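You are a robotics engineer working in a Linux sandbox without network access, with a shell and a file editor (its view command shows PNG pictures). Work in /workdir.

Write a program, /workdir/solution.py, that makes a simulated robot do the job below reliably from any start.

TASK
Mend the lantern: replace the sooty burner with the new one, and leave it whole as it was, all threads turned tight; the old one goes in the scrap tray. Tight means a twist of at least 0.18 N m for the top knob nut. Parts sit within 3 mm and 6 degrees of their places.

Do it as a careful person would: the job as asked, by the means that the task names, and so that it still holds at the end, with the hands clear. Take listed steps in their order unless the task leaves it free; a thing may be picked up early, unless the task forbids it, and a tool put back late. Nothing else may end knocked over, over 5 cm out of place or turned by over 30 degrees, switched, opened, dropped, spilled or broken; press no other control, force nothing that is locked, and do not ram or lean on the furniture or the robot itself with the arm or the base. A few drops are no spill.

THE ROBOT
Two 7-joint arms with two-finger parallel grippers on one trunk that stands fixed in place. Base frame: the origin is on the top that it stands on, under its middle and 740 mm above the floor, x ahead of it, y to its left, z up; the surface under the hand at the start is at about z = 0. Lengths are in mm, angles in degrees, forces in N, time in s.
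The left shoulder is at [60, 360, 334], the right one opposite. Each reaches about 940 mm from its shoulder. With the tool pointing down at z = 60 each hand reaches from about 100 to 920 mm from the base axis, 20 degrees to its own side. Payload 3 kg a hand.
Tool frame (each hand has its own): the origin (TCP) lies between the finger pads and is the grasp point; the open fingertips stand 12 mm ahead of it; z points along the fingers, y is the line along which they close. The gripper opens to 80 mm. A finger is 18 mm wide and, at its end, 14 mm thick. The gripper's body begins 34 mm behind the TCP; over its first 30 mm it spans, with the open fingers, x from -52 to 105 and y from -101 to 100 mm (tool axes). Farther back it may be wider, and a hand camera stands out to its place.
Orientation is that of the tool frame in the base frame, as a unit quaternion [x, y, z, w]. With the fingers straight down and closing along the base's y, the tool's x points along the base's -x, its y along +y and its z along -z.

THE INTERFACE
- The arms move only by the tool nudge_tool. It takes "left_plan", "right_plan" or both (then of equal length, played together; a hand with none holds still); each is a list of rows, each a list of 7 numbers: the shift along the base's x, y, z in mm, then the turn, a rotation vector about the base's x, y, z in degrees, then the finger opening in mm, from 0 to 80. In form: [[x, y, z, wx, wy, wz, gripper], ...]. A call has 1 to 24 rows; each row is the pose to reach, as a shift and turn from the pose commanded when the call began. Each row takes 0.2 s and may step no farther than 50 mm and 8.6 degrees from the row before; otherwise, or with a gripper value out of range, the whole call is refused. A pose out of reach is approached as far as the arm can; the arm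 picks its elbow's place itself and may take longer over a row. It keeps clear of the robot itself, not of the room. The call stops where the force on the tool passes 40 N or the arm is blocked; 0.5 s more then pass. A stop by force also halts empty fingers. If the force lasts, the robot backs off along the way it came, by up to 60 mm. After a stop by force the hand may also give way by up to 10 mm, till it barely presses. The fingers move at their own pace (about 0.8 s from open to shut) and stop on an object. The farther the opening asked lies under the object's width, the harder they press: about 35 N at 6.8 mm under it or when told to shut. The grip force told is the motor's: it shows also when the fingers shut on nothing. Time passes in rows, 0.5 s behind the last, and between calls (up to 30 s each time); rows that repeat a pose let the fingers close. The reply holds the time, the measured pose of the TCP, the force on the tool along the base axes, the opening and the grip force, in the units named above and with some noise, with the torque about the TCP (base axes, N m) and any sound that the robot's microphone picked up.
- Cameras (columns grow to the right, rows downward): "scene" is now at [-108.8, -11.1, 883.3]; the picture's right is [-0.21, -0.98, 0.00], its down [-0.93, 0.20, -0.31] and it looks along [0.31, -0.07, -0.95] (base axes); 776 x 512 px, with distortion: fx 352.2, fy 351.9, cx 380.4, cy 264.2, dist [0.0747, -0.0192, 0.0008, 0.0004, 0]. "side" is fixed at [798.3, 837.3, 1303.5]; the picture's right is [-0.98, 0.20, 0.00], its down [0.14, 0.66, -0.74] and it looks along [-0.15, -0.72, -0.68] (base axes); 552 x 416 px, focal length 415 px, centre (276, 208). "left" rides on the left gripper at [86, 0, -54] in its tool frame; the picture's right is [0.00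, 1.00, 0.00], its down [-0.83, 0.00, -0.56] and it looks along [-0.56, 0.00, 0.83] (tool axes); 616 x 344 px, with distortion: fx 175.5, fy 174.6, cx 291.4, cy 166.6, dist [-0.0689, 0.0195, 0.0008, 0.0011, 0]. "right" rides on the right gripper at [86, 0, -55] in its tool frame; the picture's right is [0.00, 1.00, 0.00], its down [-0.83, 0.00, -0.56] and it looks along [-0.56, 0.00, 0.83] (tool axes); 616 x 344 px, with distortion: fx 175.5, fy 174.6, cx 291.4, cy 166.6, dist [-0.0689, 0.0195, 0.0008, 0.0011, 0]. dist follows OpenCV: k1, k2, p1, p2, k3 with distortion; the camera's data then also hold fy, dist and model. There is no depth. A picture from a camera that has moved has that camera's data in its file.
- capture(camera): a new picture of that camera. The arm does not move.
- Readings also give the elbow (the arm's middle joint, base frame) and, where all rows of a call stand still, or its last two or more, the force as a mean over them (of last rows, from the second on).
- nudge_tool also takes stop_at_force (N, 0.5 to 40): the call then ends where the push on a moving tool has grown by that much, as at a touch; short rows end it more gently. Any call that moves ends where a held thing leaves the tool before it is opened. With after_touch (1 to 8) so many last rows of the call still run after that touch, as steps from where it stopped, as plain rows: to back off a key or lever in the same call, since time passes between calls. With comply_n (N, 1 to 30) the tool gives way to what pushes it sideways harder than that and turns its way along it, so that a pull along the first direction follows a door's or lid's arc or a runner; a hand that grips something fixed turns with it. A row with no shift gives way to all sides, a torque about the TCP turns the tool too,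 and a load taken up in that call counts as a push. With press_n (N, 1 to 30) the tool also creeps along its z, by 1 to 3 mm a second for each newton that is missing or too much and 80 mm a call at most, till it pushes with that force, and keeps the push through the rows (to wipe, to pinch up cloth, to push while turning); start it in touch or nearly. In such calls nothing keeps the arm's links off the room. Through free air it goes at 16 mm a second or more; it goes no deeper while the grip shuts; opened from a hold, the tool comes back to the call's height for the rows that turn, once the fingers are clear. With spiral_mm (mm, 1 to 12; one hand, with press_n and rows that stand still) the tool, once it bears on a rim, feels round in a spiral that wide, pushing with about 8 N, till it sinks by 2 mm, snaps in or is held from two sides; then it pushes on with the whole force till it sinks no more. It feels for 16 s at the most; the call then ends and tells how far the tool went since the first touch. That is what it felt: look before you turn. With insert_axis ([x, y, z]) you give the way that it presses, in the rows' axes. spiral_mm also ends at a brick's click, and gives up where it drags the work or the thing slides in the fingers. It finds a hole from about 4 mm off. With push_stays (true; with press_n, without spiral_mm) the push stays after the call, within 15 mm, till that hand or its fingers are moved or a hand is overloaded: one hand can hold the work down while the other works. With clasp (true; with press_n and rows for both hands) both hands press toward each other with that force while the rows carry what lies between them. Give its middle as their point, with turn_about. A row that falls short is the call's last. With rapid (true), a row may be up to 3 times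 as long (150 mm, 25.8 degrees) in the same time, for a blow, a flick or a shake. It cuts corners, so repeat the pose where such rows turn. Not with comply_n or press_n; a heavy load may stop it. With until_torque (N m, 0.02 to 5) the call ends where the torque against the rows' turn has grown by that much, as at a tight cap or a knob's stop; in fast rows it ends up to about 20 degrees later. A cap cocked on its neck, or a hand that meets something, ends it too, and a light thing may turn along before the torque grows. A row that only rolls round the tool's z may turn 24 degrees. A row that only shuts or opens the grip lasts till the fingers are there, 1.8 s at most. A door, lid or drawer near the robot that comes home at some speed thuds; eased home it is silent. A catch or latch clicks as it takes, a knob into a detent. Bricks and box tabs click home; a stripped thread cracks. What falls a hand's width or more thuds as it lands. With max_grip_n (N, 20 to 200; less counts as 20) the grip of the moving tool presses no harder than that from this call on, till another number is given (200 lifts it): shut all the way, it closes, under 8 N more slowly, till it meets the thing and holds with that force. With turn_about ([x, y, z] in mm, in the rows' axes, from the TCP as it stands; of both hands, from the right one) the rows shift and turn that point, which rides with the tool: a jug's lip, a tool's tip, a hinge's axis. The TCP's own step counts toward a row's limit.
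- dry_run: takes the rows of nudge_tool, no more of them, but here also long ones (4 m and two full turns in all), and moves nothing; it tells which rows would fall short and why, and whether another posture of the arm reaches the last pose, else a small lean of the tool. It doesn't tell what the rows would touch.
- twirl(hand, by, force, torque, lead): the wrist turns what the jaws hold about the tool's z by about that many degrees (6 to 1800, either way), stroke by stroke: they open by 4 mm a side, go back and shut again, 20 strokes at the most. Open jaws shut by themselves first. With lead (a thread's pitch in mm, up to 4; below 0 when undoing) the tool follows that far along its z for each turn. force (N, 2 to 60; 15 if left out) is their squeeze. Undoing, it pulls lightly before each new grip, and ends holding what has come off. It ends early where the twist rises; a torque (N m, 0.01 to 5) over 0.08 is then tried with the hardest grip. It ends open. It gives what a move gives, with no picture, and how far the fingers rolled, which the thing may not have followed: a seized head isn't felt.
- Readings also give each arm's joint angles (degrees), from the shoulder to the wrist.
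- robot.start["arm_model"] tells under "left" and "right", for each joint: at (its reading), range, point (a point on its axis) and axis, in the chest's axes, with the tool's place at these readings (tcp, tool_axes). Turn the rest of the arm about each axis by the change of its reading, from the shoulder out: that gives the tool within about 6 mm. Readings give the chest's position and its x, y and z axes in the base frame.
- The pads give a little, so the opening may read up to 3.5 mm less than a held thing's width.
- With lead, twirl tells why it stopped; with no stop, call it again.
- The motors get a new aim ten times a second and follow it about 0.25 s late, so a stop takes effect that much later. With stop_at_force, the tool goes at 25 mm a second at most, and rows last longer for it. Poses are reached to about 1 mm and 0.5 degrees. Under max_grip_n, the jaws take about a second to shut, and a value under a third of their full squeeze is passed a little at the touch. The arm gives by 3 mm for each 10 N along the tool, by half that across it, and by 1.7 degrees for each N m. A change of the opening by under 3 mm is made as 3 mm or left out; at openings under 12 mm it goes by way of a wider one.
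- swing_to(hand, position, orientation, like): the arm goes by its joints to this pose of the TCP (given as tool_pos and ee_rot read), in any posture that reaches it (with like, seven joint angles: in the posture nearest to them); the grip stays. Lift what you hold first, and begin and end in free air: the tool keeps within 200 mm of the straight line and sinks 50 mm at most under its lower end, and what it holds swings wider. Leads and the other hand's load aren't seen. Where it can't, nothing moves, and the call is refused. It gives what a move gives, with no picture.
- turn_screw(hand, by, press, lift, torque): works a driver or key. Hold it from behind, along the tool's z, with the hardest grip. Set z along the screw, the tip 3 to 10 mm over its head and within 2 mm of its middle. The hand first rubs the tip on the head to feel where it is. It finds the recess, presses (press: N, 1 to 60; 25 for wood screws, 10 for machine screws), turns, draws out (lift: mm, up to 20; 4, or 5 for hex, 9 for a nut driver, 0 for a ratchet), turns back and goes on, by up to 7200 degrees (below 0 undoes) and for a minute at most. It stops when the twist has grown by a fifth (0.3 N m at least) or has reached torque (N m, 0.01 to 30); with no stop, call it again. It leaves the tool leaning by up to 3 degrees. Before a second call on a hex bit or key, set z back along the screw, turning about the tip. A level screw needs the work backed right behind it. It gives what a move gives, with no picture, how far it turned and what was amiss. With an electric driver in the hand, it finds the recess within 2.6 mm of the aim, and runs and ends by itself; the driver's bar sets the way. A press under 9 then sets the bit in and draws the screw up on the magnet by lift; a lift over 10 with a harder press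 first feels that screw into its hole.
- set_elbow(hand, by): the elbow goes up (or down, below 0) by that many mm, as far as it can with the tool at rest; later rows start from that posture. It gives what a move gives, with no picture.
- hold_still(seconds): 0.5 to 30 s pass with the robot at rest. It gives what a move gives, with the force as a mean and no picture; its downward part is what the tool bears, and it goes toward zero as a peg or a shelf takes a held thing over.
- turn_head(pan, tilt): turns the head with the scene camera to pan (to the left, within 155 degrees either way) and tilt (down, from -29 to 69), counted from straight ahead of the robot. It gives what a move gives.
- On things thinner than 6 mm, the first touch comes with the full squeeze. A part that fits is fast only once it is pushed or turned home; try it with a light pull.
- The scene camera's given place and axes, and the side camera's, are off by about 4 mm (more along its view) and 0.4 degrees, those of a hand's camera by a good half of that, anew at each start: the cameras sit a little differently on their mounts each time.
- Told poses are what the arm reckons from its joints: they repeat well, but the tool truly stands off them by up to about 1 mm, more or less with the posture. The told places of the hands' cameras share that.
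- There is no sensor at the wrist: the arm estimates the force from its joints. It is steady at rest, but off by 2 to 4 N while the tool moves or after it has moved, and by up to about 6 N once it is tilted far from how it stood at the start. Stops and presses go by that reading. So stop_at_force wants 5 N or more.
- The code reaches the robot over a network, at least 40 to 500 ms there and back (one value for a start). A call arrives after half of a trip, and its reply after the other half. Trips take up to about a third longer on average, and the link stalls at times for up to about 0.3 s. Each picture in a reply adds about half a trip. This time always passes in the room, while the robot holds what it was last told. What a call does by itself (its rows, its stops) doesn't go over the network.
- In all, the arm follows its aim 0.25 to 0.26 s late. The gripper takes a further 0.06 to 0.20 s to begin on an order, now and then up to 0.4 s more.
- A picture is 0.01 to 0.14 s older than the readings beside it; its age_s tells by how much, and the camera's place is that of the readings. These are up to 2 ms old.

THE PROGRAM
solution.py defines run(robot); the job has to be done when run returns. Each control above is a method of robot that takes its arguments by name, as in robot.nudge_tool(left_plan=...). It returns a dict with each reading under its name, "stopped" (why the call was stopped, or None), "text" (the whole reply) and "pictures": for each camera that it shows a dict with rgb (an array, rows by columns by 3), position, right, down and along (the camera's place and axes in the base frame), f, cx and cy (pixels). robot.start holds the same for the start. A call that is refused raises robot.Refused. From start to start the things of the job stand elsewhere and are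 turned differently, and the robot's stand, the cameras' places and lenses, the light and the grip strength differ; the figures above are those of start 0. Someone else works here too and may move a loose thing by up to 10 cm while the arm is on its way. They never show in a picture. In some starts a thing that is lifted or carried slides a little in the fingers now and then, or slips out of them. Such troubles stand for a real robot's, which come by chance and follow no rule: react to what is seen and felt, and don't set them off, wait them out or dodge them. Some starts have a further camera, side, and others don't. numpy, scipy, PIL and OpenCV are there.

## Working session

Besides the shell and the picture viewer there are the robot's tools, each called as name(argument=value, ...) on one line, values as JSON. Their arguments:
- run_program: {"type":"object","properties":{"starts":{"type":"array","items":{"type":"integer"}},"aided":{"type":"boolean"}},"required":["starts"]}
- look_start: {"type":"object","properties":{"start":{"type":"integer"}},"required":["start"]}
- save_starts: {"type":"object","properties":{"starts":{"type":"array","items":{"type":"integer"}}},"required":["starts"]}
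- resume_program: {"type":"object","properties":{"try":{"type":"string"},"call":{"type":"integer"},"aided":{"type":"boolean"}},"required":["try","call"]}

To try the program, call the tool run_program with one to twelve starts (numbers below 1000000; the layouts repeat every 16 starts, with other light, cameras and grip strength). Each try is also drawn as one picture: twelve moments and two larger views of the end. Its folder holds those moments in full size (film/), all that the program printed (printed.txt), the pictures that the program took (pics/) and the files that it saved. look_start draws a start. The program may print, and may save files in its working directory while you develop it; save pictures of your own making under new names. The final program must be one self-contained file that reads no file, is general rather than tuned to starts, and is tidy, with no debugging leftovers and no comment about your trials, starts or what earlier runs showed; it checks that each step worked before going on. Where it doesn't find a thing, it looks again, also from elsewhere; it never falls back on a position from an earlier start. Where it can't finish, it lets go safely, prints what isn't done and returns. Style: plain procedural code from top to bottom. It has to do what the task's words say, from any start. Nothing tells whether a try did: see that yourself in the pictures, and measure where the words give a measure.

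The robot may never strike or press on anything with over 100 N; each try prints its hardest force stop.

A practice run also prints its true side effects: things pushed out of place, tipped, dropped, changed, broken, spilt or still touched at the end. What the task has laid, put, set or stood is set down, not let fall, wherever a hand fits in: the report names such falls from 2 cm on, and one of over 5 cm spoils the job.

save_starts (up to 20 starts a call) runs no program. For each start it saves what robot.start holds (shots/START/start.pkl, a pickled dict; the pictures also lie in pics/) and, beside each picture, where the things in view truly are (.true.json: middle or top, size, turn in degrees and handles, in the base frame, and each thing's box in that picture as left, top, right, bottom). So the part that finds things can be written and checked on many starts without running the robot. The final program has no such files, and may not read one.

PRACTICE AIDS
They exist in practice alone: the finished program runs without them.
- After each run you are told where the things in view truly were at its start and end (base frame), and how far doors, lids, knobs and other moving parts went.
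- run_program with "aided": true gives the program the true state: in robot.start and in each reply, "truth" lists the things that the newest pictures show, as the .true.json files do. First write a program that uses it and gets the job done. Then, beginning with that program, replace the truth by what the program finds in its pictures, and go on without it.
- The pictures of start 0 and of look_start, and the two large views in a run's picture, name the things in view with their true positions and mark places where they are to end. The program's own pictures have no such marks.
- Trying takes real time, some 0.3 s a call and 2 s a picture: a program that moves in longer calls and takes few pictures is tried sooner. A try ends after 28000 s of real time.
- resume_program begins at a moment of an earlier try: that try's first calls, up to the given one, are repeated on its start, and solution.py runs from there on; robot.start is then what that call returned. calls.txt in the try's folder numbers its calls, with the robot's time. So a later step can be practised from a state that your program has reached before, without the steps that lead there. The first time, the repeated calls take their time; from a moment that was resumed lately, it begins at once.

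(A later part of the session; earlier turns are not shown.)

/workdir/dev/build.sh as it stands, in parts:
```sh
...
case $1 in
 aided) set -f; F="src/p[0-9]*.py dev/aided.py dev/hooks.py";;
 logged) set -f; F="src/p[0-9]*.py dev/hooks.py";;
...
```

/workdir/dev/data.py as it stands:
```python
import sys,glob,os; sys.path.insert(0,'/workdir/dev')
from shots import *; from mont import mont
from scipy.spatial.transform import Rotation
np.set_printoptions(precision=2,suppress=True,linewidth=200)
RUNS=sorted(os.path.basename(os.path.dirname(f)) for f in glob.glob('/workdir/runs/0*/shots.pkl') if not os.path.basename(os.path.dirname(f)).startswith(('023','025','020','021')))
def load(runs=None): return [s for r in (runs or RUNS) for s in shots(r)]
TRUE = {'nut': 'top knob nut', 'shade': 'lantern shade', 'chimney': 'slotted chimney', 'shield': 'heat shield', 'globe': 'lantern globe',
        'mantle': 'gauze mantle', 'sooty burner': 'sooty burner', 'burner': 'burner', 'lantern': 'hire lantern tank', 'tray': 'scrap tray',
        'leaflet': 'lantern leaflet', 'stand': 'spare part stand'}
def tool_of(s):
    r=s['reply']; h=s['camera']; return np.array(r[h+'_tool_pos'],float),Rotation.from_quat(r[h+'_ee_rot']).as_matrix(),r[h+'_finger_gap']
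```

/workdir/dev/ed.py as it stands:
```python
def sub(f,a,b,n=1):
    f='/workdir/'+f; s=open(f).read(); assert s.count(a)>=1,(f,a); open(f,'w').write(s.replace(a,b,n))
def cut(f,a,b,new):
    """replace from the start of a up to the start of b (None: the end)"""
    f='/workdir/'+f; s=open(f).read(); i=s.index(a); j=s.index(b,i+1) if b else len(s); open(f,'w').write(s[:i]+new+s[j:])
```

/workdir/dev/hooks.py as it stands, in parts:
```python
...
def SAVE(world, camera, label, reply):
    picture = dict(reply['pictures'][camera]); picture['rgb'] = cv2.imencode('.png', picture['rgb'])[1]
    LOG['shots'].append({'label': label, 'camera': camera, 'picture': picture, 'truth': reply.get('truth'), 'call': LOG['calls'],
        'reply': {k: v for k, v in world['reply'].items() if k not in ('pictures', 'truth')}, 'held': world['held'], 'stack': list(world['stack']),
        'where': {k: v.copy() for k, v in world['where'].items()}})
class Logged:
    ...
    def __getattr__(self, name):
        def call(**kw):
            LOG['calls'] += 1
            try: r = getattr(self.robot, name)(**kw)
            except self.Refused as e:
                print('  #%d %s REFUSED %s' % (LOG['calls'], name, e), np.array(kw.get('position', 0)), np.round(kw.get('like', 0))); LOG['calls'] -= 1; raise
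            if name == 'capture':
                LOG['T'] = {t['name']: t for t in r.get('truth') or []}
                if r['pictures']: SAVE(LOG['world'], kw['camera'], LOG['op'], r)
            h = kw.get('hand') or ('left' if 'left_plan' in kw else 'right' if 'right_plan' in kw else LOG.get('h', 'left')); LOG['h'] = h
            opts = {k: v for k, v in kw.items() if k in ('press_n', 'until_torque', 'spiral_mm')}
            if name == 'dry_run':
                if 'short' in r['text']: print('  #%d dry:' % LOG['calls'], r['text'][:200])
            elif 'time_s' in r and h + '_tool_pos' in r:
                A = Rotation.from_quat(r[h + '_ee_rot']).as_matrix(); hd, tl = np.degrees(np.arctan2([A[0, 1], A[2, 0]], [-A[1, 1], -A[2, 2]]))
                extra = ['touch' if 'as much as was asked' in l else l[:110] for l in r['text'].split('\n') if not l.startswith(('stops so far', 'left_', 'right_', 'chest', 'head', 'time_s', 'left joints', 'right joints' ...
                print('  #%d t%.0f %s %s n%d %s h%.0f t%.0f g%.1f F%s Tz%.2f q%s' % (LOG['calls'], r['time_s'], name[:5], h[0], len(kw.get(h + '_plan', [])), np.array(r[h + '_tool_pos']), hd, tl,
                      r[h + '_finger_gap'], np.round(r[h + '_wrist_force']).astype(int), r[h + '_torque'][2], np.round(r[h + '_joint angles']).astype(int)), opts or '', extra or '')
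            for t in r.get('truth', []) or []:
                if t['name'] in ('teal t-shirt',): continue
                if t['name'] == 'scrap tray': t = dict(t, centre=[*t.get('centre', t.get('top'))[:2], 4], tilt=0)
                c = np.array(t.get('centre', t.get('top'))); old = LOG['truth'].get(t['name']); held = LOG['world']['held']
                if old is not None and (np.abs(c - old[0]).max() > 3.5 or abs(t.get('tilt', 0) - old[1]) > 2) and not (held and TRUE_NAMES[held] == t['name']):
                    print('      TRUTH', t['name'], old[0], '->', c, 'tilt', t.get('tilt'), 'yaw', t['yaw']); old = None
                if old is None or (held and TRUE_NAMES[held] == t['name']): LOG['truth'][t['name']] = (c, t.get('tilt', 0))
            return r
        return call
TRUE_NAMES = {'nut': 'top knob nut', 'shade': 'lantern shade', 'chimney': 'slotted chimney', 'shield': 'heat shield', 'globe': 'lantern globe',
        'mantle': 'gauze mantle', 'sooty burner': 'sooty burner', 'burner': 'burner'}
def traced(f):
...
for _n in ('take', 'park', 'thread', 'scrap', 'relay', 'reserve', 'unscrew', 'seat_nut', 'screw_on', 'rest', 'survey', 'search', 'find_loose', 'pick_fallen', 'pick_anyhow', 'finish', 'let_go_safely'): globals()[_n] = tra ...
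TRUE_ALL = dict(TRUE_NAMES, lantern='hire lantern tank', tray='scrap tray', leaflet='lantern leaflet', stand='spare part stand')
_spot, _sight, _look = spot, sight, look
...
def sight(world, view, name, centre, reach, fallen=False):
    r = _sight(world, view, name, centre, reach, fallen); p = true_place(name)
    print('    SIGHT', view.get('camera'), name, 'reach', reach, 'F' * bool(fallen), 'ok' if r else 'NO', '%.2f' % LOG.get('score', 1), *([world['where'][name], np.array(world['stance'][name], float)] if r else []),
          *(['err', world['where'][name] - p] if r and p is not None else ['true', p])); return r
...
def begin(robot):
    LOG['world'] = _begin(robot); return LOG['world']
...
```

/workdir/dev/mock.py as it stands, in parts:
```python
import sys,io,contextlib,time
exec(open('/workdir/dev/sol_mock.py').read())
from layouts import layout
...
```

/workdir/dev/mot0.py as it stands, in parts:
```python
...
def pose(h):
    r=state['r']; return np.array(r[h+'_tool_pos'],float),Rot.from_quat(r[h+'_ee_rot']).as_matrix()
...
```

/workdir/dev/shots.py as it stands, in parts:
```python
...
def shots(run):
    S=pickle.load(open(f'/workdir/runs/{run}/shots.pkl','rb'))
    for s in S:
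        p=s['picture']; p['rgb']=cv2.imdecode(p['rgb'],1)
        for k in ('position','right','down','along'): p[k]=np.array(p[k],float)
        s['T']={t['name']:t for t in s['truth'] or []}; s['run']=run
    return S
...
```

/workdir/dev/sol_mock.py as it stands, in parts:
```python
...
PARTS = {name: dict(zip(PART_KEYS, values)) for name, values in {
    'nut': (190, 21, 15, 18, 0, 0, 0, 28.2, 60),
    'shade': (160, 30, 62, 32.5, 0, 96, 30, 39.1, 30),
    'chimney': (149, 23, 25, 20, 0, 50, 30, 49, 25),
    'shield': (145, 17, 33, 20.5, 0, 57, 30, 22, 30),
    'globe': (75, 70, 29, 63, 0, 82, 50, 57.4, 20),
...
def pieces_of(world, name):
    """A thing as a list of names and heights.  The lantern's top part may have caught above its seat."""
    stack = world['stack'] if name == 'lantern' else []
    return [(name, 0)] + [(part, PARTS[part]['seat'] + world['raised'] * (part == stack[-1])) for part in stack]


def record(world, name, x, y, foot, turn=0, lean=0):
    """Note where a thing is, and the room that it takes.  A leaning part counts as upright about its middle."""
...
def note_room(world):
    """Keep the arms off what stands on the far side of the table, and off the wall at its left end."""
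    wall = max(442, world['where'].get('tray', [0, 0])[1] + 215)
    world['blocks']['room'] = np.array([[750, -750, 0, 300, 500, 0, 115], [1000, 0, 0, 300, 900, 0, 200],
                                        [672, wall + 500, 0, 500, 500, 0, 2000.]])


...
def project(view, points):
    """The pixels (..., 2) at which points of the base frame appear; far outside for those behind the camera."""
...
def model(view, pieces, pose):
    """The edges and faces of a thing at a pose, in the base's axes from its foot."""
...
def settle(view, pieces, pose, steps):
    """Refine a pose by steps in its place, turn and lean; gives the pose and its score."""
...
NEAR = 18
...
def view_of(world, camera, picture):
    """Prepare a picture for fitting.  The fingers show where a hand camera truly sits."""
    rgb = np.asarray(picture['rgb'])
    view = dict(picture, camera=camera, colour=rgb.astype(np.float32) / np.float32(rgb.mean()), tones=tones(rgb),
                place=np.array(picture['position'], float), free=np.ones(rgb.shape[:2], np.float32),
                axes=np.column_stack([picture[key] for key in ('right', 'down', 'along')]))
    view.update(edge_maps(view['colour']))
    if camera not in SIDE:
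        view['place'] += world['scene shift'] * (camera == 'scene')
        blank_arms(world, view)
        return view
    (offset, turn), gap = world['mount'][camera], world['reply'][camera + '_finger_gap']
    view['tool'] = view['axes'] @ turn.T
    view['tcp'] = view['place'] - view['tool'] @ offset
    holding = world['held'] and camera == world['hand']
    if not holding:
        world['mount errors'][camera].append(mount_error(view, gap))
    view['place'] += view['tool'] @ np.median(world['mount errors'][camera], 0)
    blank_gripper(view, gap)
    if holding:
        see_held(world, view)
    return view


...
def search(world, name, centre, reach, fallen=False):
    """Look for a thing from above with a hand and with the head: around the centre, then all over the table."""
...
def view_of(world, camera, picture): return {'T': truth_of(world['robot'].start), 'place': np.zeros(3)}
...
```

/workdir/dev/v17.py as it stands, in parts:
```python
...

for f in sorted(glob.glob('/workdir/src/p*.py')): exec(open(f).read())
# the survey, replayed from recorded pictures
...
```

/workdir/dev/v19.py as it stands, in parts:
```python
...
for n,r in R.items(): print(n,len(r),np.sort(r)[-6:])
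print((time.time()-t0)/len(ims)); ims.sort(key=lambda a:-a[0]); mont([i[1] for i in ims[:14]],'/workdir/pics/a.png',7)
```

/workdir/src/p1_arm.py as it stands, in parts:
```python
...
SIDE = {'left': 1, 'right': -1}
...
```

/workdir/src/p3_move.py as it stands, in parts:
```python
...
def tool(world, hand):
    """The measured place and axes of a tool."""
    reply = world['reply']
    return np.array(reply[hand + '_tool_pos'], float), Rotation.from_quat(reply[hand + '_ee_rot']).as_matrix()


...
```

```bash
cd /workdir; cat > dev/thr.py <<'E'
import sys,glob,re
for f in sorted(glob.glob('/workdir/runs/%s_start*/log.txt'%sys.argv[1])):
    op='';out=[];
    for l in open(f):
        if l.startswith('> ') and not l.startswith('> rest'):
            op=l[2:].strip()
            if op.startswith(('thread','seat_nut')): out.append([op.replace('thread ','')[:8],0,0,0,0])
        elif op.startswith(('thread','seat_nut')) and l.startswith('  #'):
            out[-1][1]+=1; out[-1][2]+='spiral' in l
            m=re.search(r'F\[(.*?)\]',l)
            if m: F=[float(x) for x in m[1].split()]; out[-1][3]=max(out[-1][3],(F[0]**2+F[1]**2)**.5); out[-1][4]=max(out[-1][4],F[2])
        elif op.startswith(('thread','seat_nut')) and 'TRUTH hire' in l: out[-1][0]+='!'
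    print(f.split('/')[-2],' | '.join('%s n%d s%d L%.0f Z%.0f'%tuple(o) for o in out))
E
python3 dev/thr.py 030; sed -n '/^> thread globe/,/^> take shield/p' runs/030_start1/log.txt | cut -c1-260 | sed 's/q\[[^]]*\]//'
```

```text
030_start0 burner n11 s2 L4 Z0 | mantle n11 s2 L4 Z0 | globe n12 s0 L11 Z2 | shield n9 s1 L2 Z2 | chimney n8 s1 L7 Z6 | shade n12 s1 L3 Z1 | seat_nut! n132 s0 L5 Z12
030_start1 burner n9 s1 L2 Z2 | mantle n11 s0 L4 Z3 | globe n8 s0 L2 Z2 | shield n7 s1 L3 Z2 | chimney n13 s1 L4 Z2 | shade n11 s1 L6 Z5 | seat_nut n66 s0 L7 Z12
030_start10 burner n9 s1 L4 Z4 | mantle n13 s1 L5 Z4 | globe n9 s1 L2 Z0 | shield n7 s1 L1 Z0 | chimney n10 s2 L2 Z2 | shade n10 s1 L4 Z3 | seat_nut n135 s0 L6 Z11
030_start13 burner n11 s2 L2 Z5 | mantle n11 s2 L2 Z4 | globe n9 s1 L3 Z4 | shield n10 s0 L2 Z4 | chimney n13 s1 L2 Z2 | shade n11 s1 L2 Z2 | seat_nut n63 s0 L4 Z12
030_start15 burner n14 s2 L3 Z5 | mantle n11 s2 L3 Z4 | globe n9 s1 L2 Z4 | shield n11 s0 L3 Z3 | chimney n8 s1 L3 Z4 | shade n11 s1 L4 Z5 | seat_nut n70 s0 L6 Z11
030_start2 burner n12 s1 L4 Z1 | mantle n10 s1 L2 Z1 | globe n9 s1 L2 Z0 | shield n10 s2 L2 Z1 | chimney n10 s1 L3 Z1 | shade n11 s1 L2 Z2 | seat_nut n117 s0 L6 Z12
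> thread globe
  #259 t454 nudge l n11 [134.6 -94.4 278.4] h-65 t50 g57.0 F[2 1 0] Tz-0.35   
    HELD globe [  1.6   1.6 -68.9] 0.45 err [ 1.5  2.  -5.8]
    SIGHT left lantern reach 18  ok 0.30 [ 171.3 -174.     0. ] [0. 0.] err [ 3.8 -4.9  0. ]
  #261 t455 nudge l n3 [ 169.6 -175.4  278.6] h-65 t50 g57.0 F[1 1 0] Tz-0.23   
  #262 t456 nudge l n1 [ 169.1 -175.4  272.7] h-65 t50 g57.0 F[0 1 2] Tz-0.14   
  #263 t459 nudge l n10 [ 169.2 -175.6  254.2] h-65 t50 g57.0 F[0 0 1] Tz-0.12   
  #264 t464 nudge l n21 [ 169.5 -175.4  150.4] h-65 t50 g57.0 F[2 0 1] Tz-0.10   
  #265 t466 nudge l n7 [ 168.8 -175.8  144.7] h-65 t50 g57.0 F[ 2 -1  2] Tz-0.18   ['touch']
  #266 t467 nudge l n1 [ 168.8 -175.8  144.7] h-65 t50 g80.0 F[ 2 -1  2] Tz-0.17   
      TRUTH lantern globe [ 169. -176.  116.] -> [ 167. -168.  110.] tilt 0 yaw -114.0
  #267 t469 nudge l n6 [ 169.5 -175.4  277. ] h-65 t50 g80.0 F[0 1 1] Tz-0.22   
> take shield
```

```bash
cd /workdir; cat dev/shots.py; sed -n 1,70p dev/v6.py; for s in 0 1 2 10 13 15; do grep -A1 -E 'HELD (globe|burner|shade)' runs/030_start$s/log.txt | grep -E 'SIGHT' | awk -v s=$s '{printf "%s:%s ", s, $7}'; sed -n '/^> seat_nut/,/^twist/p' runs/030_start$s/log.txt | grep -c ' n6 '; done
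```

```text
import pickle,cv2,numpy as np,glob
def shots(run):
    S=pickle.load(open(f'/workdir/runs/{run}/shots.pkl','rb'))
    for s in S:
        p=s['picture']; p['rgb']=cv2.imdecode(p['rgb'],1)
        for k in ('position','right','down','along'): p[k]=np.array(p[k],float)
        s['T']={t['name']:t for t in s['truth'] or []}; s['run']=run
    return S
def lab(s,crop=None,scale=1):
    im=s['picture']['rgb'][:,:,::-1].copy()
    if crop: im=im[crop[1]:crop[3],crop[0]:crop[2]]
    im=cv2.resize(im,None,fx=scale,fy=scale,interpolation=cv2.INTER_CUBIC); cv2.putText(im,'%d %s'%(s['call'],s['label']),(3,13),0,.45,(0,255,0),1); return im
from data import *
import v1,time
for f in ('p0_head','p1_arm','p2_plan','p3_move','p4_know','p6_see','p7_match','p8_find'): exec(open('/workdir/src/%s.py'%f).read())
S=load(); M=v1.mounts(S)
ERR=pickle.load(open('/tmp/ERR.pkl','rb')) if os.path.exists('/tmp/ERR.pkl') else {}
for s in S:
    k=(s['run'],s['camera'],s['call'])
    if s['camera']!='scene' and k not in ERR: ERR[k]=(mount_error(v1.raw_view(s,M),tool_of(s)[2]),0)
pickle.dump(ERR,open('/tmp/ERR.pkl','wb'))
MERR={}
for s in S:
    if s['camera']!='scene' and s['held'] is None: MERR.setdefault((s['run'],s['camera']),[]).append(ERR[s['run'],s['camera'],s['call']][0])
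MERR={k:np.median(v,0) for k,v in MERR.items()}
def true_foot(s,n,tilt=2):
    t=s['T'].get(TRUE[n])
    if t is None or t.get('tilt',0)>tilt: return None
    if n=='lantern': a=np.radians(t['yaw']); return np.array([t['centre'][0]-np.cos(a),t['centre'][1]-np.sin(a),0])
    if n=='tray': return np.array([*t.get('top',t.get('centre'))[:2],0])
    return np.array([*t['centre'][:2],t['foot_top_z'][0] if t['tilt']<3 else t['centre'][2]-PARTS[n]['height']/2])
real_view_of=view_of
def view_of(s):
    v=v1.raw_view(s,M); v['free']=np.ones(v['colour'].shape[:2],np.float32)
    if s['camera']!='scene':
        v['place']=v['place']+v['tool']@MERR[s['run'],s['camera']]; blank_gripper(v,tool_of(s)[2])
    else:
        for h in SIDE: c,r,l=arm_balls(h,np.array([s['reply'][h+'_joint angles']],float)); blank_balls(v,c[0],r)
    v.update(edge_maps(v['colour'])); v['tones']=tones(s['picture']['rgb']); return v
def blank_held(v,s):
    if s['held'] and s['held']!='globe':
        p=true_foot(s,s['held'],90); blank_out(v,p+np.vstack([ring(r+1.5,z,16) for r,z,_ in PROFILES[s['held']]]))
def stack_pieces(stack): return [('lantern',0)]+[(n,PARTS[n]['seat']) for n in stack]
def draw(s,v,pieces,pose,im=None,col=(0,255,0),k=3):
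    if im is None: im=cv2.resize(s['picture']['rgb'][:,:,::-1],None,fx=k,fy=k,interpolation=cv2.INTER_CUBIC)
    e,f=model(v,pieces,np.array(pose,float))
    for p in project(v,pose[:3]+e[:,:3]): cv2.circle(im,tuple(((p+.5)*k).astype(int).tolist()),1,col,-1)
    for p in project(v,pose[:3]+f[:,:3]): cv2.circle(im,tuple(((p+.5)*k).astype(int).tolist()),1,(255,0,255),-1)
    return im
def crop(im,v,p,w,k=3,label=''):
    c=((project(v,np.array(p,float)[None])[0]+.5)*k).astype(int); im=cv2.copyMakeBorder(im,w,w,w,w,0); c=np.clip(c,0,[im.shape[1]-2*w,im.shape[0]-2*w]); im=im[c[1]:c[1]+2*w,c[0]:c[0]+2*w].copy()
    cv2.putText(im,label,(3,12),0,.42,(0,255,255),1); return im
def report(R):
    for k,r in R.items():
        r=np.array(r); e=np.linalg.norm(r[:,:2],axis=1)
        print('%-22s n%3d err50/90/max %s  dz %s score min/10/50 %s'%(k,len(r),np.percentile(e,[50,90,100]).round(1),np.percentile(r[:,2],[0,50,100]).round(1),np.percentile(r[:,3],[0,10,50]).round(2)),'false 50/90/max %s'%np.percentile(r[:,4],[50,90,100]).round(2) if r.shape[1]>4 else '')
0:0.41 0:0.41 0:0.39 1
1:0.45 1:0.30 1:0.49 3
2:0.28 2:0.43 2:0.38 2
10:0.37 10:0.30 10:0.30 1
13:0.37 13:0.38 13:0.45 1
15:0.26 15:0.35 15:0.40 1
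```

```bash
cd /workdir; cat > dev/w.py <<'E'
"""rebuild world + views from the shots of a logged run"""
import sys,glob,pickle,os,time
sys.path.insert(0,'/workdir/dev')
from shots import *
for f in sorted(glob.glob('/workdir/src/p*.py')): exec(open(f).read())
np.set_printoptions(precision=1,suppress=True,linewidth=200)
TRUE={'nut':'top knob nut','shade':'lantern shade','chimney':'slotted chimney','shield':'heat shield','globe':'lantern globe','mantle':'gauze mantle','sooty burner':'sooty burner','burner':'burner','lantern':'hire lantern tank','tray':'scrap tray','leaflet':'lantern leaflet','stand':'spare part stand'}
def true_place(s,name):
    t=s['T'].get(TRUE[name])
    if t is None: return None
    c=np.array(t.get('centre',t.get('top')),float); a=np.radians(t['yaw'])
    return np.array([*(c[:2]-(name=='lantern')*np.array([np.cos(a),np.sin(a)])),c[2]-PARTS[name]['height']/2 if name in PARTS else 0])
class R: pass
CACHE={}
def load(run):
    S=shots(run); fn='/tmp/mount_%s.pkl'%run
    if os.path.exists(fn): mount,errs=pickle.load(open(fn,'rb'))
    else:
        mount,errs={}, {'left':[],'right':[]}
        for s in S:
            h=s['camera']
            if h in SIDE and h not in mount:
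                p=s['picture']; tcp,axes=tool({'reply':s['reply']},h); mount[h]=((p['position']-tcp)@axes,axes.T@np.column_stack([p[k] for k in ('right','down','along')]))
        for s in S:
            if s['camera'] in SIDE and s['held'] is None and len(errs[s['camera']])<7: view_of(world_of(s,mount,errs),s['camera'],s['picture'])
        pickle.dump((mount,errs),open(fn,'wb'))
    for s in S: s['mount'],s['errs']=mount,errs
    return S
def world_of(s,mount=None,errs=None):
    r=R(); r.start=s['reply']; w=begin(r); w['mount']=mount or s['mount']; w['mount errors']=errs or {k:list(v) for k,v in s['errs'].items()}
    w['held'],w['stack']=s['held'],list(s['stack']); w['hand']=s['camera'] if s['camera'] in SIDE else 'left'
    for n,p in s['where'].items():
        t=s.get('stance',{}).get(n,(0,0))
        if n not in w['stack'] and n!=s['held'] and ('stance' in s or n!='leaflet'): record(w,n,*p,*t)
    note_room(w); return w
def draw(s,v,pieces,pose,im=None,col=(0,255,0),k=2):
    if im is None: im=cv2.resize(s['picture']['rgb'][:,:,::-1],None,fx=k,fy=k,interpolation=cv2.INTER_CUBIC); im=(im*(0.55+0.45*cv2.resize(v['free'],None,fx=k,fy=k))[...,None]).astype(np.uint8)
    e,f=model(v,pieces,np.array(pose,float))
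    for p in project(v,pose[:3]+e[:,:3]): cv2.circle(im,tuple(((p+.5)*k).astype(int).tolist()),1,col,-1)
    for p in project(v,pose[:3]+f[:,:3]): cv2.circle(im,tuple(((p+.5)*k).astype(int).tolist()),1,(255,0,255),-1)
    return im
def crop(im,v,p,w,k=2,label=''):
    c=((project(v,np.array(p,float)[None])[0]+.5)*k).astype(int); im=cv2.copyMakeBorder(im,w,w,w,w,0); c=np.clip(c,0,[im.shape[1]-2*w,im.shape[0]-2*w]); im=im[c[1]:c[1]+2*w,c[0]:c[0]+2*w].copy()
    cv2.putText(im,label,(3,12),0,.42,(0,255,255),1); return im
def sheet(ims,n,fn):
    ims=ims+[ims[0]*0]*(-len(ims)%n); cv2.imwrite('/workdir/pics/'+fn,np.vstack([np.hstack(ims[i:i+n]) for i in range(0,len(ims),n)]))
E
python3 - <<'E'
import sys; sys.path.insert(0,'/workdir/dev')
from ed import *
sub('dev/hooks.py',"""'where': {k: v.copy() for k, v in world['where'].items()}})""","""'where': {k: v.copy() for k, v in world['where'].items() if k in world['blocks']}, 'stance': dict(world['stance'])})""")
E
cat > dev/t1.py <<'E'
from w import *
ims=[]
for run,name in (('030_start1','globe'),('030_start10','globe'),('030_start10','burner'),('030_start15','burner'),('030_start10','shade'),('030_start13','shield')):
    for s in load(run):
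        if s['label']=='thread '+name:
            w=world_of(s); v=view_of(w,s['camera'],s['picture']); p=true_place(s,'lantern'); p=s['where']['lantern'] if p is None else p
            im=draw(s,v,pieces_of(w,'lantern'),np.array([*p,0,0]),k=3); im=draw(s,v,[(name,0)],np.array([*(v['tcp']+w['offset']),0,0]),im,(0,0,255),3)
            ims.append(crop(im,v,p+[0,0,190],230,3,run+' '+name))
sheet(ims,3,'a.png')
E
cd dev; python3 t1.py
```

```text
(no output)
```

View /workdir/pics/a.png

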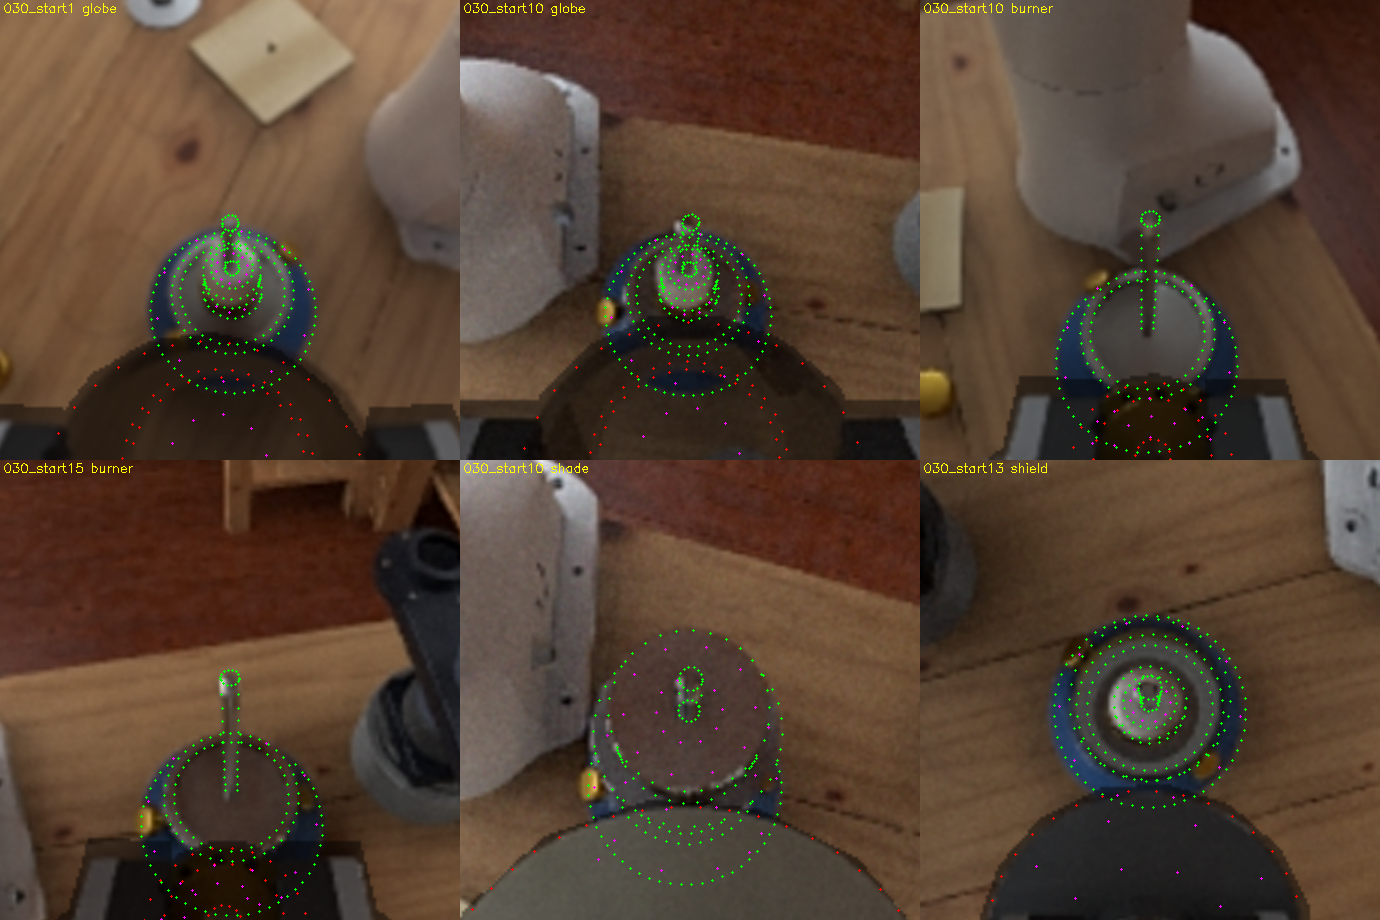

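```bash
cd /workdir/dev; cat > t2.py <<'E'
from w import *
import collections
D=collections.defaultdict(list)
for run in sorted(glob.glob('../runs/026_*')+glob.glob('../runs/030_*')+glob.glob('../runs/024_*')):
    run=run.split('/')[-1]
    if not os.path.exists('../runs/%s/shots.pkl'%run): continue
    for s in shots(run):
        n=s['held']
        if n and n!='sooty burner' and s['camera'] in SIDE:
            tcp,axes=tool({'reply':s['reply']},s['camera']); p=true_place(s,n)
            tilt=np.degrees(np.arccos(-axes[2,2]))
            if p is None or abs(tilt-PARTS[n]['tilt'])>3 or tcp[2]<200: continue
            ahead=np.cross(axes[:,1],[0,0,-1]); d=p-(tcp+PARTS[n]['back']*ahead-[0,0,PARTS[n]['grip']])
            D[n].append('%s(%.1f %.1f %.1f t%d)'%(run[1:3]+'.'+run[9:],d@ahead,d@axes[:,1],d[2],s['T'][TRUE[n]]['tilt']))
for n,v in D.items():
    seen=set(); print(n,' '.join(x for x in v if not (x.split('(')[0] in seen or seen.add(x.split('(')[0]))))
E
python3 t2.py
```

```text
burner 24.0(-1.0 1.0 0.5 t0) 24.12(-1.4 0.6 -0.7 t0) 24.14(-1.0 0.7 0.4 t0) 24.3(0.5 -0.1 -0.4 t0) 24.5(0.7 -0.7 -3.3 t0) 24.6(-0.2 -0.3 0.2 t0) 24.8(0.5 0.1 -0.4 t1) 24.9(-1.0 -0.4 -0.7 t0) 26.11(-1.8 -0.1 -0.3 t0) 26.13(-0.4 -1.4 -0.5 t0) 26.14(-1.9 0.3 -0.7 t0) 26.17(1.0 -1.0 0.5 t0) 26.4(0.1 -0.1 -0.3 t0) 30.0(-1.2 0.7 0.4 t0) 30.1(-0.7 -0.3 -0.3 t0) 30.10(0.2 -0.3 0.2 t0) 30.13(0.5 -0.4 -0.1 t0) 30.15(-0.4 -0.1 0.4 t0) 30.2(-0.4 -0.4 0.8 t0)
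mantle 24.0(-0.7 -0.3 1.0 t1) 24.12(1.1 0.2 0.2 t0) 24.14(0.6 -0.1 0.9 t0) 24.3(0.3 0.1 1.2 t0) 24.5(-1.4 -0.1 0.8 t0) 24.6(0.4 -0.2 0.2 t0) 24.8(-0.2 -0.6 0.3 t0) 24.9(0.2 0.1 -0.4 t0) 26.11(-0.4 -0.8 -0.5 t0) 26.13(0.2 -0.4 0.2 t0) 26.14(-0.6 0.1 -0.1 t0) 26.17(-1.2 -0.4 0.5 t0) 26.4(-0.4 0.1 0.1 t0) 30.0(-1.0 0.5 -0.1 t0) 30.1(0.0 -0.4 1.8 t0) 30.10(-1.1 -0.3 -0.5 t0) 30.13(-0.8 0.7 0.4 t0) 30.15(-0.2 0.5 0.1 t0) 30.2(-0.3 0.4 0.0 t0)
globe 24.0(0.3 0.6 0.9 t0) 24.12(-0.7 0.0 -0.2 t0) 24.14(-1.3 0.6 0.7 t0) 24.3(-0.2 0.1 0.1 t0) 24.5(-0.0 0.2 0.6 t0) 24.6(0.2 -0.9 0.2 t0) 24.8(0.1 -0.3 0.2 t0) 24.9(0.4 0.6 -0.2 t0) 26.11(1.1 0.2 0.3 t0) 26.13(-0.4 -0.0 0.3 t0) 26.14(-0.9 0.8 0.1 t0) 26.17(0.4 -0.8 0.4 t0) 26.4(-0.4 -0.1 0.1 t0) 30.0(-1.0 0.7 0.4 t0) 30.1(0.7 -0.1 -0.4 t0) 30.10(1.2 -0.1 -0.1 t0) 30.13(-0.3 -0.2 0.1 t0) 30.15(-0.2 0.3 0.1 t0) 30.2(0.6 0.1 0.4 t0)
shield 24.0(0.4 -0.6 0.0 t0) 24.12(-0.0 0.3 0.4 t0) 24.14(-0.6 0.3 -3.9 t1) 24.3(0.1 -0.0 0.4 t0) 24.5(-0.1 0.4 -0.1 t0) 24.6(0.7 -0.3 0.4 t0) 24.8(-0.7 0.1 0.1 t0) 24.9(0.5 -0.4 -2.3 t0) 26.11(-0.8 -0.6 0.2 t0) 26.13(-0.1 -0.0 0.3 t0) 26.14(-0.4 -0.2 -2.3 t0) 26.17(-0.2 -0.8 -0.8 t0) 26.4(0.2 -0.2 0.6 t0) 30.0(0.0 0.6 0.3 t0) 30.1(-0.4 -0.1 0.9 t0) 30.10(-0.4 0.4 -0.9 t0) 30.13(0.0 -0.0 0.5 t0) 30.15(0.7 0.4 0.3 t1) 30.2(0.1 0.8 -0.7 t0)
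chimney 24.0(-0.2 -0.7 -0.8 t0) 24.12(0.5 -0.2 0.8 t0) 24.14(-0.1 0.2 -0.9 t0) 24.3(0.1 -0.7 -0.8 t0) 24.5(-1.1 -0.1 1.1 t0) 24.6(-0.6 0.3 1.7 t0) 24.8(0.1 0.2 -0.3 t0) 24.9(0.5 -0.2 0.2 t0) 26.11(0.5 0.2 1.9 t0) 26.13(-0.5 -0.1 0.4 t0) 26.14(-0.1 -0.5 0.0 t0) 26.17(-0.6 -1.0 0.4 t0) 26.4(-0.0 0.1 0.5 t0) 30.0(-0.6 -0.2 0.1 t0) 30.1(-0.1 -0.3 0.4 t0) 30.10(-0.3 -0.1 -0.6 t0) 30.13(0.6 -0.0 0.4 t0) 30.15(0.3 0.6 -0.4 t0) 30.2(0.4 -0.8 -0.6 t0)
shade 24.0(0.6 -0.4 1.2 t0) 24.12(1.4 -0.0 1.8 t0) 24.14(1.0 -0.1 2.1 t1) 24.3(1.1 0.3 1.9 t0) 24.5(-1.6 0.2 1.7 t0) 24.6(-0.2 -0.1 0.7 t0) 24.8(-0.2 0.7 2.2 t0) 24.9(0.5 0.1 -1.8 t0) 26.11(-0.2 -0.6 0.4 t0) 26.13(0.1 -0.3 -0.2 t0) 26.14(-0.4 0.6 -1.4 t0) 26.17(-0.9 -0.6 0.4 t0) 26.4(-0.2 0.2 0.1 t0) 30.0(-0.1 -0.0 0.7 t0) 30.1(-2.7 0.2 0.4 t1) 30.10(-0.6 0.0 -0.7 t0) 30.13(1.6 0.2 0.0 t0) 30.15(0.3 0.7 0.4 t0) 30.2(-0.7 0.3 0.4 t0)
nut 24.0(0.1 0.2 -0.1 t0) 24.12(-0.0 0.1 0.5 t0) 24.14(0.1 0.1 0.4 t0) 24.3(-0.6 -0.4 0.7 t0) 24.5(0.9 0.5 -0.9 t1) 24.6(-2.1 1.1 -3.9 t1) 24.8(0.2 0.1 0.0 t0) 24.9(-0.8 -0.1 0.5 t0) 26.11(0.2 -0.2 0.8 t0) 26.13(-1.7 -0.0 0.2 t0) 26.14(-0.4 -1.0 0.0 t0) 26.17(0.8 -0.2 -0.1 t0) 26.4(-0.6 0.2 -0.6 t0) 30.0(-0.9 0.6 -0.9 t0) 30.1(0.2 -0.3 -0.8 t0) 30.10(-0.2 0.6 0.0 t0) 30.13(1.2 -0.7 -5.3 t0) 30.15(-1.2 -0.3 -0.1 t0) 30.2(0.4 -0.5 0.8 t0)
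```

```bash
cd /workdir/dev; cat > t3.py <<'E'
from w import *
import collections
def dataset():
    if os.path.exists('/tmp/held.pkl'): return pickle.load(open('/tmp/held.pkl','rb'))
    out=[]
    for run in sorted(glob.glob('../runs/026_*')+glob.glob('../runs/03*')+glob.glob('../runs/024_*')):
        run=run.split('/')[-1]
        if not os.path.exists('../runs/%s/shots.pkl'%run): continue
        for s in load(run):
            n=s['held']
            if n and n!='sooty burner' and s['camera'] in SIDE:
                tcp,axes=tool({'reply':s['reply']},s['camera']); p=true_place(s,n); L=true_place(s,'lantern')
                tilt=np.degrees(np.arccos(-axes[2,2]))
                if p is None or L is None or abs(tilt-PARTS[n]['tilt'])>3 or tcp[2]<230 or abs(np.linalg.norm(tcp[:2]-L[:2])-PARTS[n]['aside'])>10: continue
                s['where']={'lantern':s['where']['lantern']}; s.pop('stance',0); out.append(s)
    pickle.dump(out,open('/tmp/held.pkl','wb')); return out
def stats(D):
    for n,v in D.items():
        v=np.array(v); print('%-8s n%2d'%(n,len(v)),' | '.join('%s %s±%s max %.1f'%(k,v[:,i:i+2].mean(0),v[:,i:i+2].std(0),np.linalg.norm(v[:,i:i+2],axis=1).max()) for k,i in (('held',0),('lant',2),('both',4))),'z %.1f±%.1f max %.1f'%(v[:,6].mean(),v[:,6].std(),np.abs(v[:,6]).max()),'sc %.2f %.2f'%tuple(v[:,7:9].min(0)))
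def test(S,noise=1.2):
    D=collections.defaultdict(list); rng=np.random.default_rng(0)
    for s in S:
        n=s['held']; w=world_of(s); v=view_of(w,s['camera'],s['picture']); L=true_place(s,'lantern'); p=true_place(s,n)
        if s['run']<'028': record(w,'lantern',*(L+[*rng.normal(0,noise,2),0]))
        ok=sight(w,v,'lantern',w['where']['lantern'],NEAR); sc=SC[0]
        A=np.column_stack([np.cross(v['tool'][:,1],[0,0,-1]),v['tool'][:,1]])
        if w['offset'] is None: print('lost held',s['run'],n); continue
        eh=w['offset']+v['tcp']-p; el=w['where']['lantern']-L
        D[n].append([*(eh@A),*(el@A),*((el-eh)@A),eh[2],sc,0])
    stats(D); return D
SC=[0]
import w as W
_spot=W.spot
def sp(*a,**k):
    r=_spot(*a,**k); SC[0]=r[1]; return r
W.spot=sp
if __name__=='__main__':
    S=dataset(); print(len(S)); test(S)
E
time python3 t3.py
```

```text
168
mantle   n28 held [0.1 0.2]±[0.5 0.4] max 1.4 | lant [ 1.  -0.8]±[0.9 0.7] max 3.0 | both [ 0.9 -1. ]±[0.7 0.6] max 2.7 z -0.2±0.6 max 1.7 sc 0.47 0.00
shield   n32 held [0.2 0.1]±[0.8 0.4] max 1.5 | lant [ 0.9 -1.1]±[1.2 0.7] max 3.7 | both [ 0.7 -1.1]±[0.9 0.6] max 3.4 z 0.2±0.9 max 2.3 sc 0.38 0.00
chimney  n32 held [0.8 0.2]±[0.9 0.5] max 2.0 | lant [ 0.8 -1.2]±[1.1 0.8] max 2.7 | both [ 0.1 -1.4]±[1.1 0.9] max 3.5 z 0.1±0.9 max 1.6 sc 0.53 0.00
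shade    n32 held [-0.  0.]±[0.5 0.4] max 1.4 | lant [-0.2 -0.6]±[1.1 0.7] max 2.4 | both [-0.1 -0.6]±[0.9 0.6] max 2.1 z -0.5±0.4 max 1.5 sc 0.31 0.00
nut      n32 held [0.6 0. ]±[1.  0.4] max 2.6 | lant [-0.2 -0.4]±[0.7 0.5] max 1.9 | both [-0.8 -0.4]±[1.4 0.6] max 3.7 z 0.2±1.1 max 2.0 sc 0.64 0.00
burner   n 6 held [-0.3  0.1]±[0.3 0.7] max 1.2 | lant [ 1.  -1.1]±[0.9 0.8] max 2.6 | both [ 1.4 -1.2]±[0.8 0.7] max 2.4 z -0.3±0.4 max 0.8 sc 0.26 0.00
globe    n 6 held [-0.4 -0.4]±[0.4 0.8] max 2.2 | lant [ 0.6 -1.6]±[0.8 0.7] max 3.0 | both [ 1.  -1.3]±[0.8 0.9] max 2.6 z -1.4±1.8 max 5.3 sc 0.30 0.00
real	0m37.983s
user	0m36.807s
sys	0m1.449s
```

```bash
cd /workdir/dev; cat > t4.py <<'E'
# pixel offset calibration: errors as angles vs distance
from w import *
import w as W, collections
runs=sorted(r.split('/')[-1] for r in glob.glob('../runs/029_*')+glob.glob('../runs/030_*')+glob.glob('../runs/026_*') if os.path.exists(r+'/shots.pkl'))
rows=[]
for run in runs:
    S=load(run)
    for s in S:
        if s['camera'] not in SIDE or s['held']: continue
        s['where']={k:v for k,v in s['where'].items() if k=='lantern'}; s.pop('stance',0)
        w=world_of(s); w['mount errors']={k:list(v)*5 for k,v in s['errs'].items()}
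        keep=W.mount_error; W.mount_error=lambda v,g:np.zeros(3); v=view_of(w,s['camera'],s['picture']); W.mount_error=keep
        for n in ('shade','mantle','chimney','burner','nut'):
            p=true_place(s,n)
            if p is None or p[2]>2 or s['T'][TRUE[n]]['tilt']>1: continue
            c=p+[0,0,PARTS[n]['height']*.7]; px=project(v,c[None])[0]
            if not(60<px[0]<540 and 30<px[1]<250): continue
            p[2]=0; pose,sc=settle(v,[(n,0)],[*p,0,0],[.7,.7,0,0,0])
            if sc<.6: continue
            d=project(v,(c+pose[:3]-p)[None])[0]-px
            rows.append([runs.index(run),SIDE[s['camera']],(c-v['place'])@v['axes'][:,2],*px,*d])
R=np.array(rows); np.save('/tmp/R.npy',R)
for lo,hi in ((0,130),(130,170),(170,230),(230,300),(300,400),(400,700)):
    for h in (1,-1):
        m=(R[:,2]>=lo)&(R[:,2]<hi)&(R[:,1]==h)
        if m.sum()>3: print(lo,hi,h,m.sum(),'px err %.2f %.2f sd %.2f %.2f'%(*R[m,5:].mean(0),*R[m,5:].std(0)))
for j in (5,6):
    A=np.column_stack([np.ones(len(R)),100/R[:,2],(R[:,3]-291)/175,(R[:,4]-167)/175]); print(np.round(np.linalg.lstsq(A,R[:,j],rcond=None)[0]*100))
E
time python3 t4.py
```

```text
130 170 1 149 px err -0.29 -0.23 sd 0.71 0.72
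130 170 -1 95 px err -0.24 -0.21 sd 0.50 0.66
170 230 1 45 px err -0.96 -1.20 sd 0.60 0.83
170 230 -1 10 px err 0.23 -0.38 sd 0.54 0.37
230 300 1 15 px err -0.83 -0.33 sd 0.70 0.73
230 300 -1 6 px err -0.55 -0.15 sd 0.77 0.51
300 400 1 61 px err -0.87 -0.28 sd 0.63 0.62
300 400 -1 79 px err -0.48 -0.59 sd 0.49 0.60
400 700 1 17 px err -0.84 -0.51 sd 0.52 0.41
400 700 -1 14 px err -0.25 -0.30 sd 0.56 0.44
[-108.  118.  -20.    6.]
[-69.  61.  -8. -33.]
real	0m22.839s
user	0m22.180s
sys	0m0.611s
```

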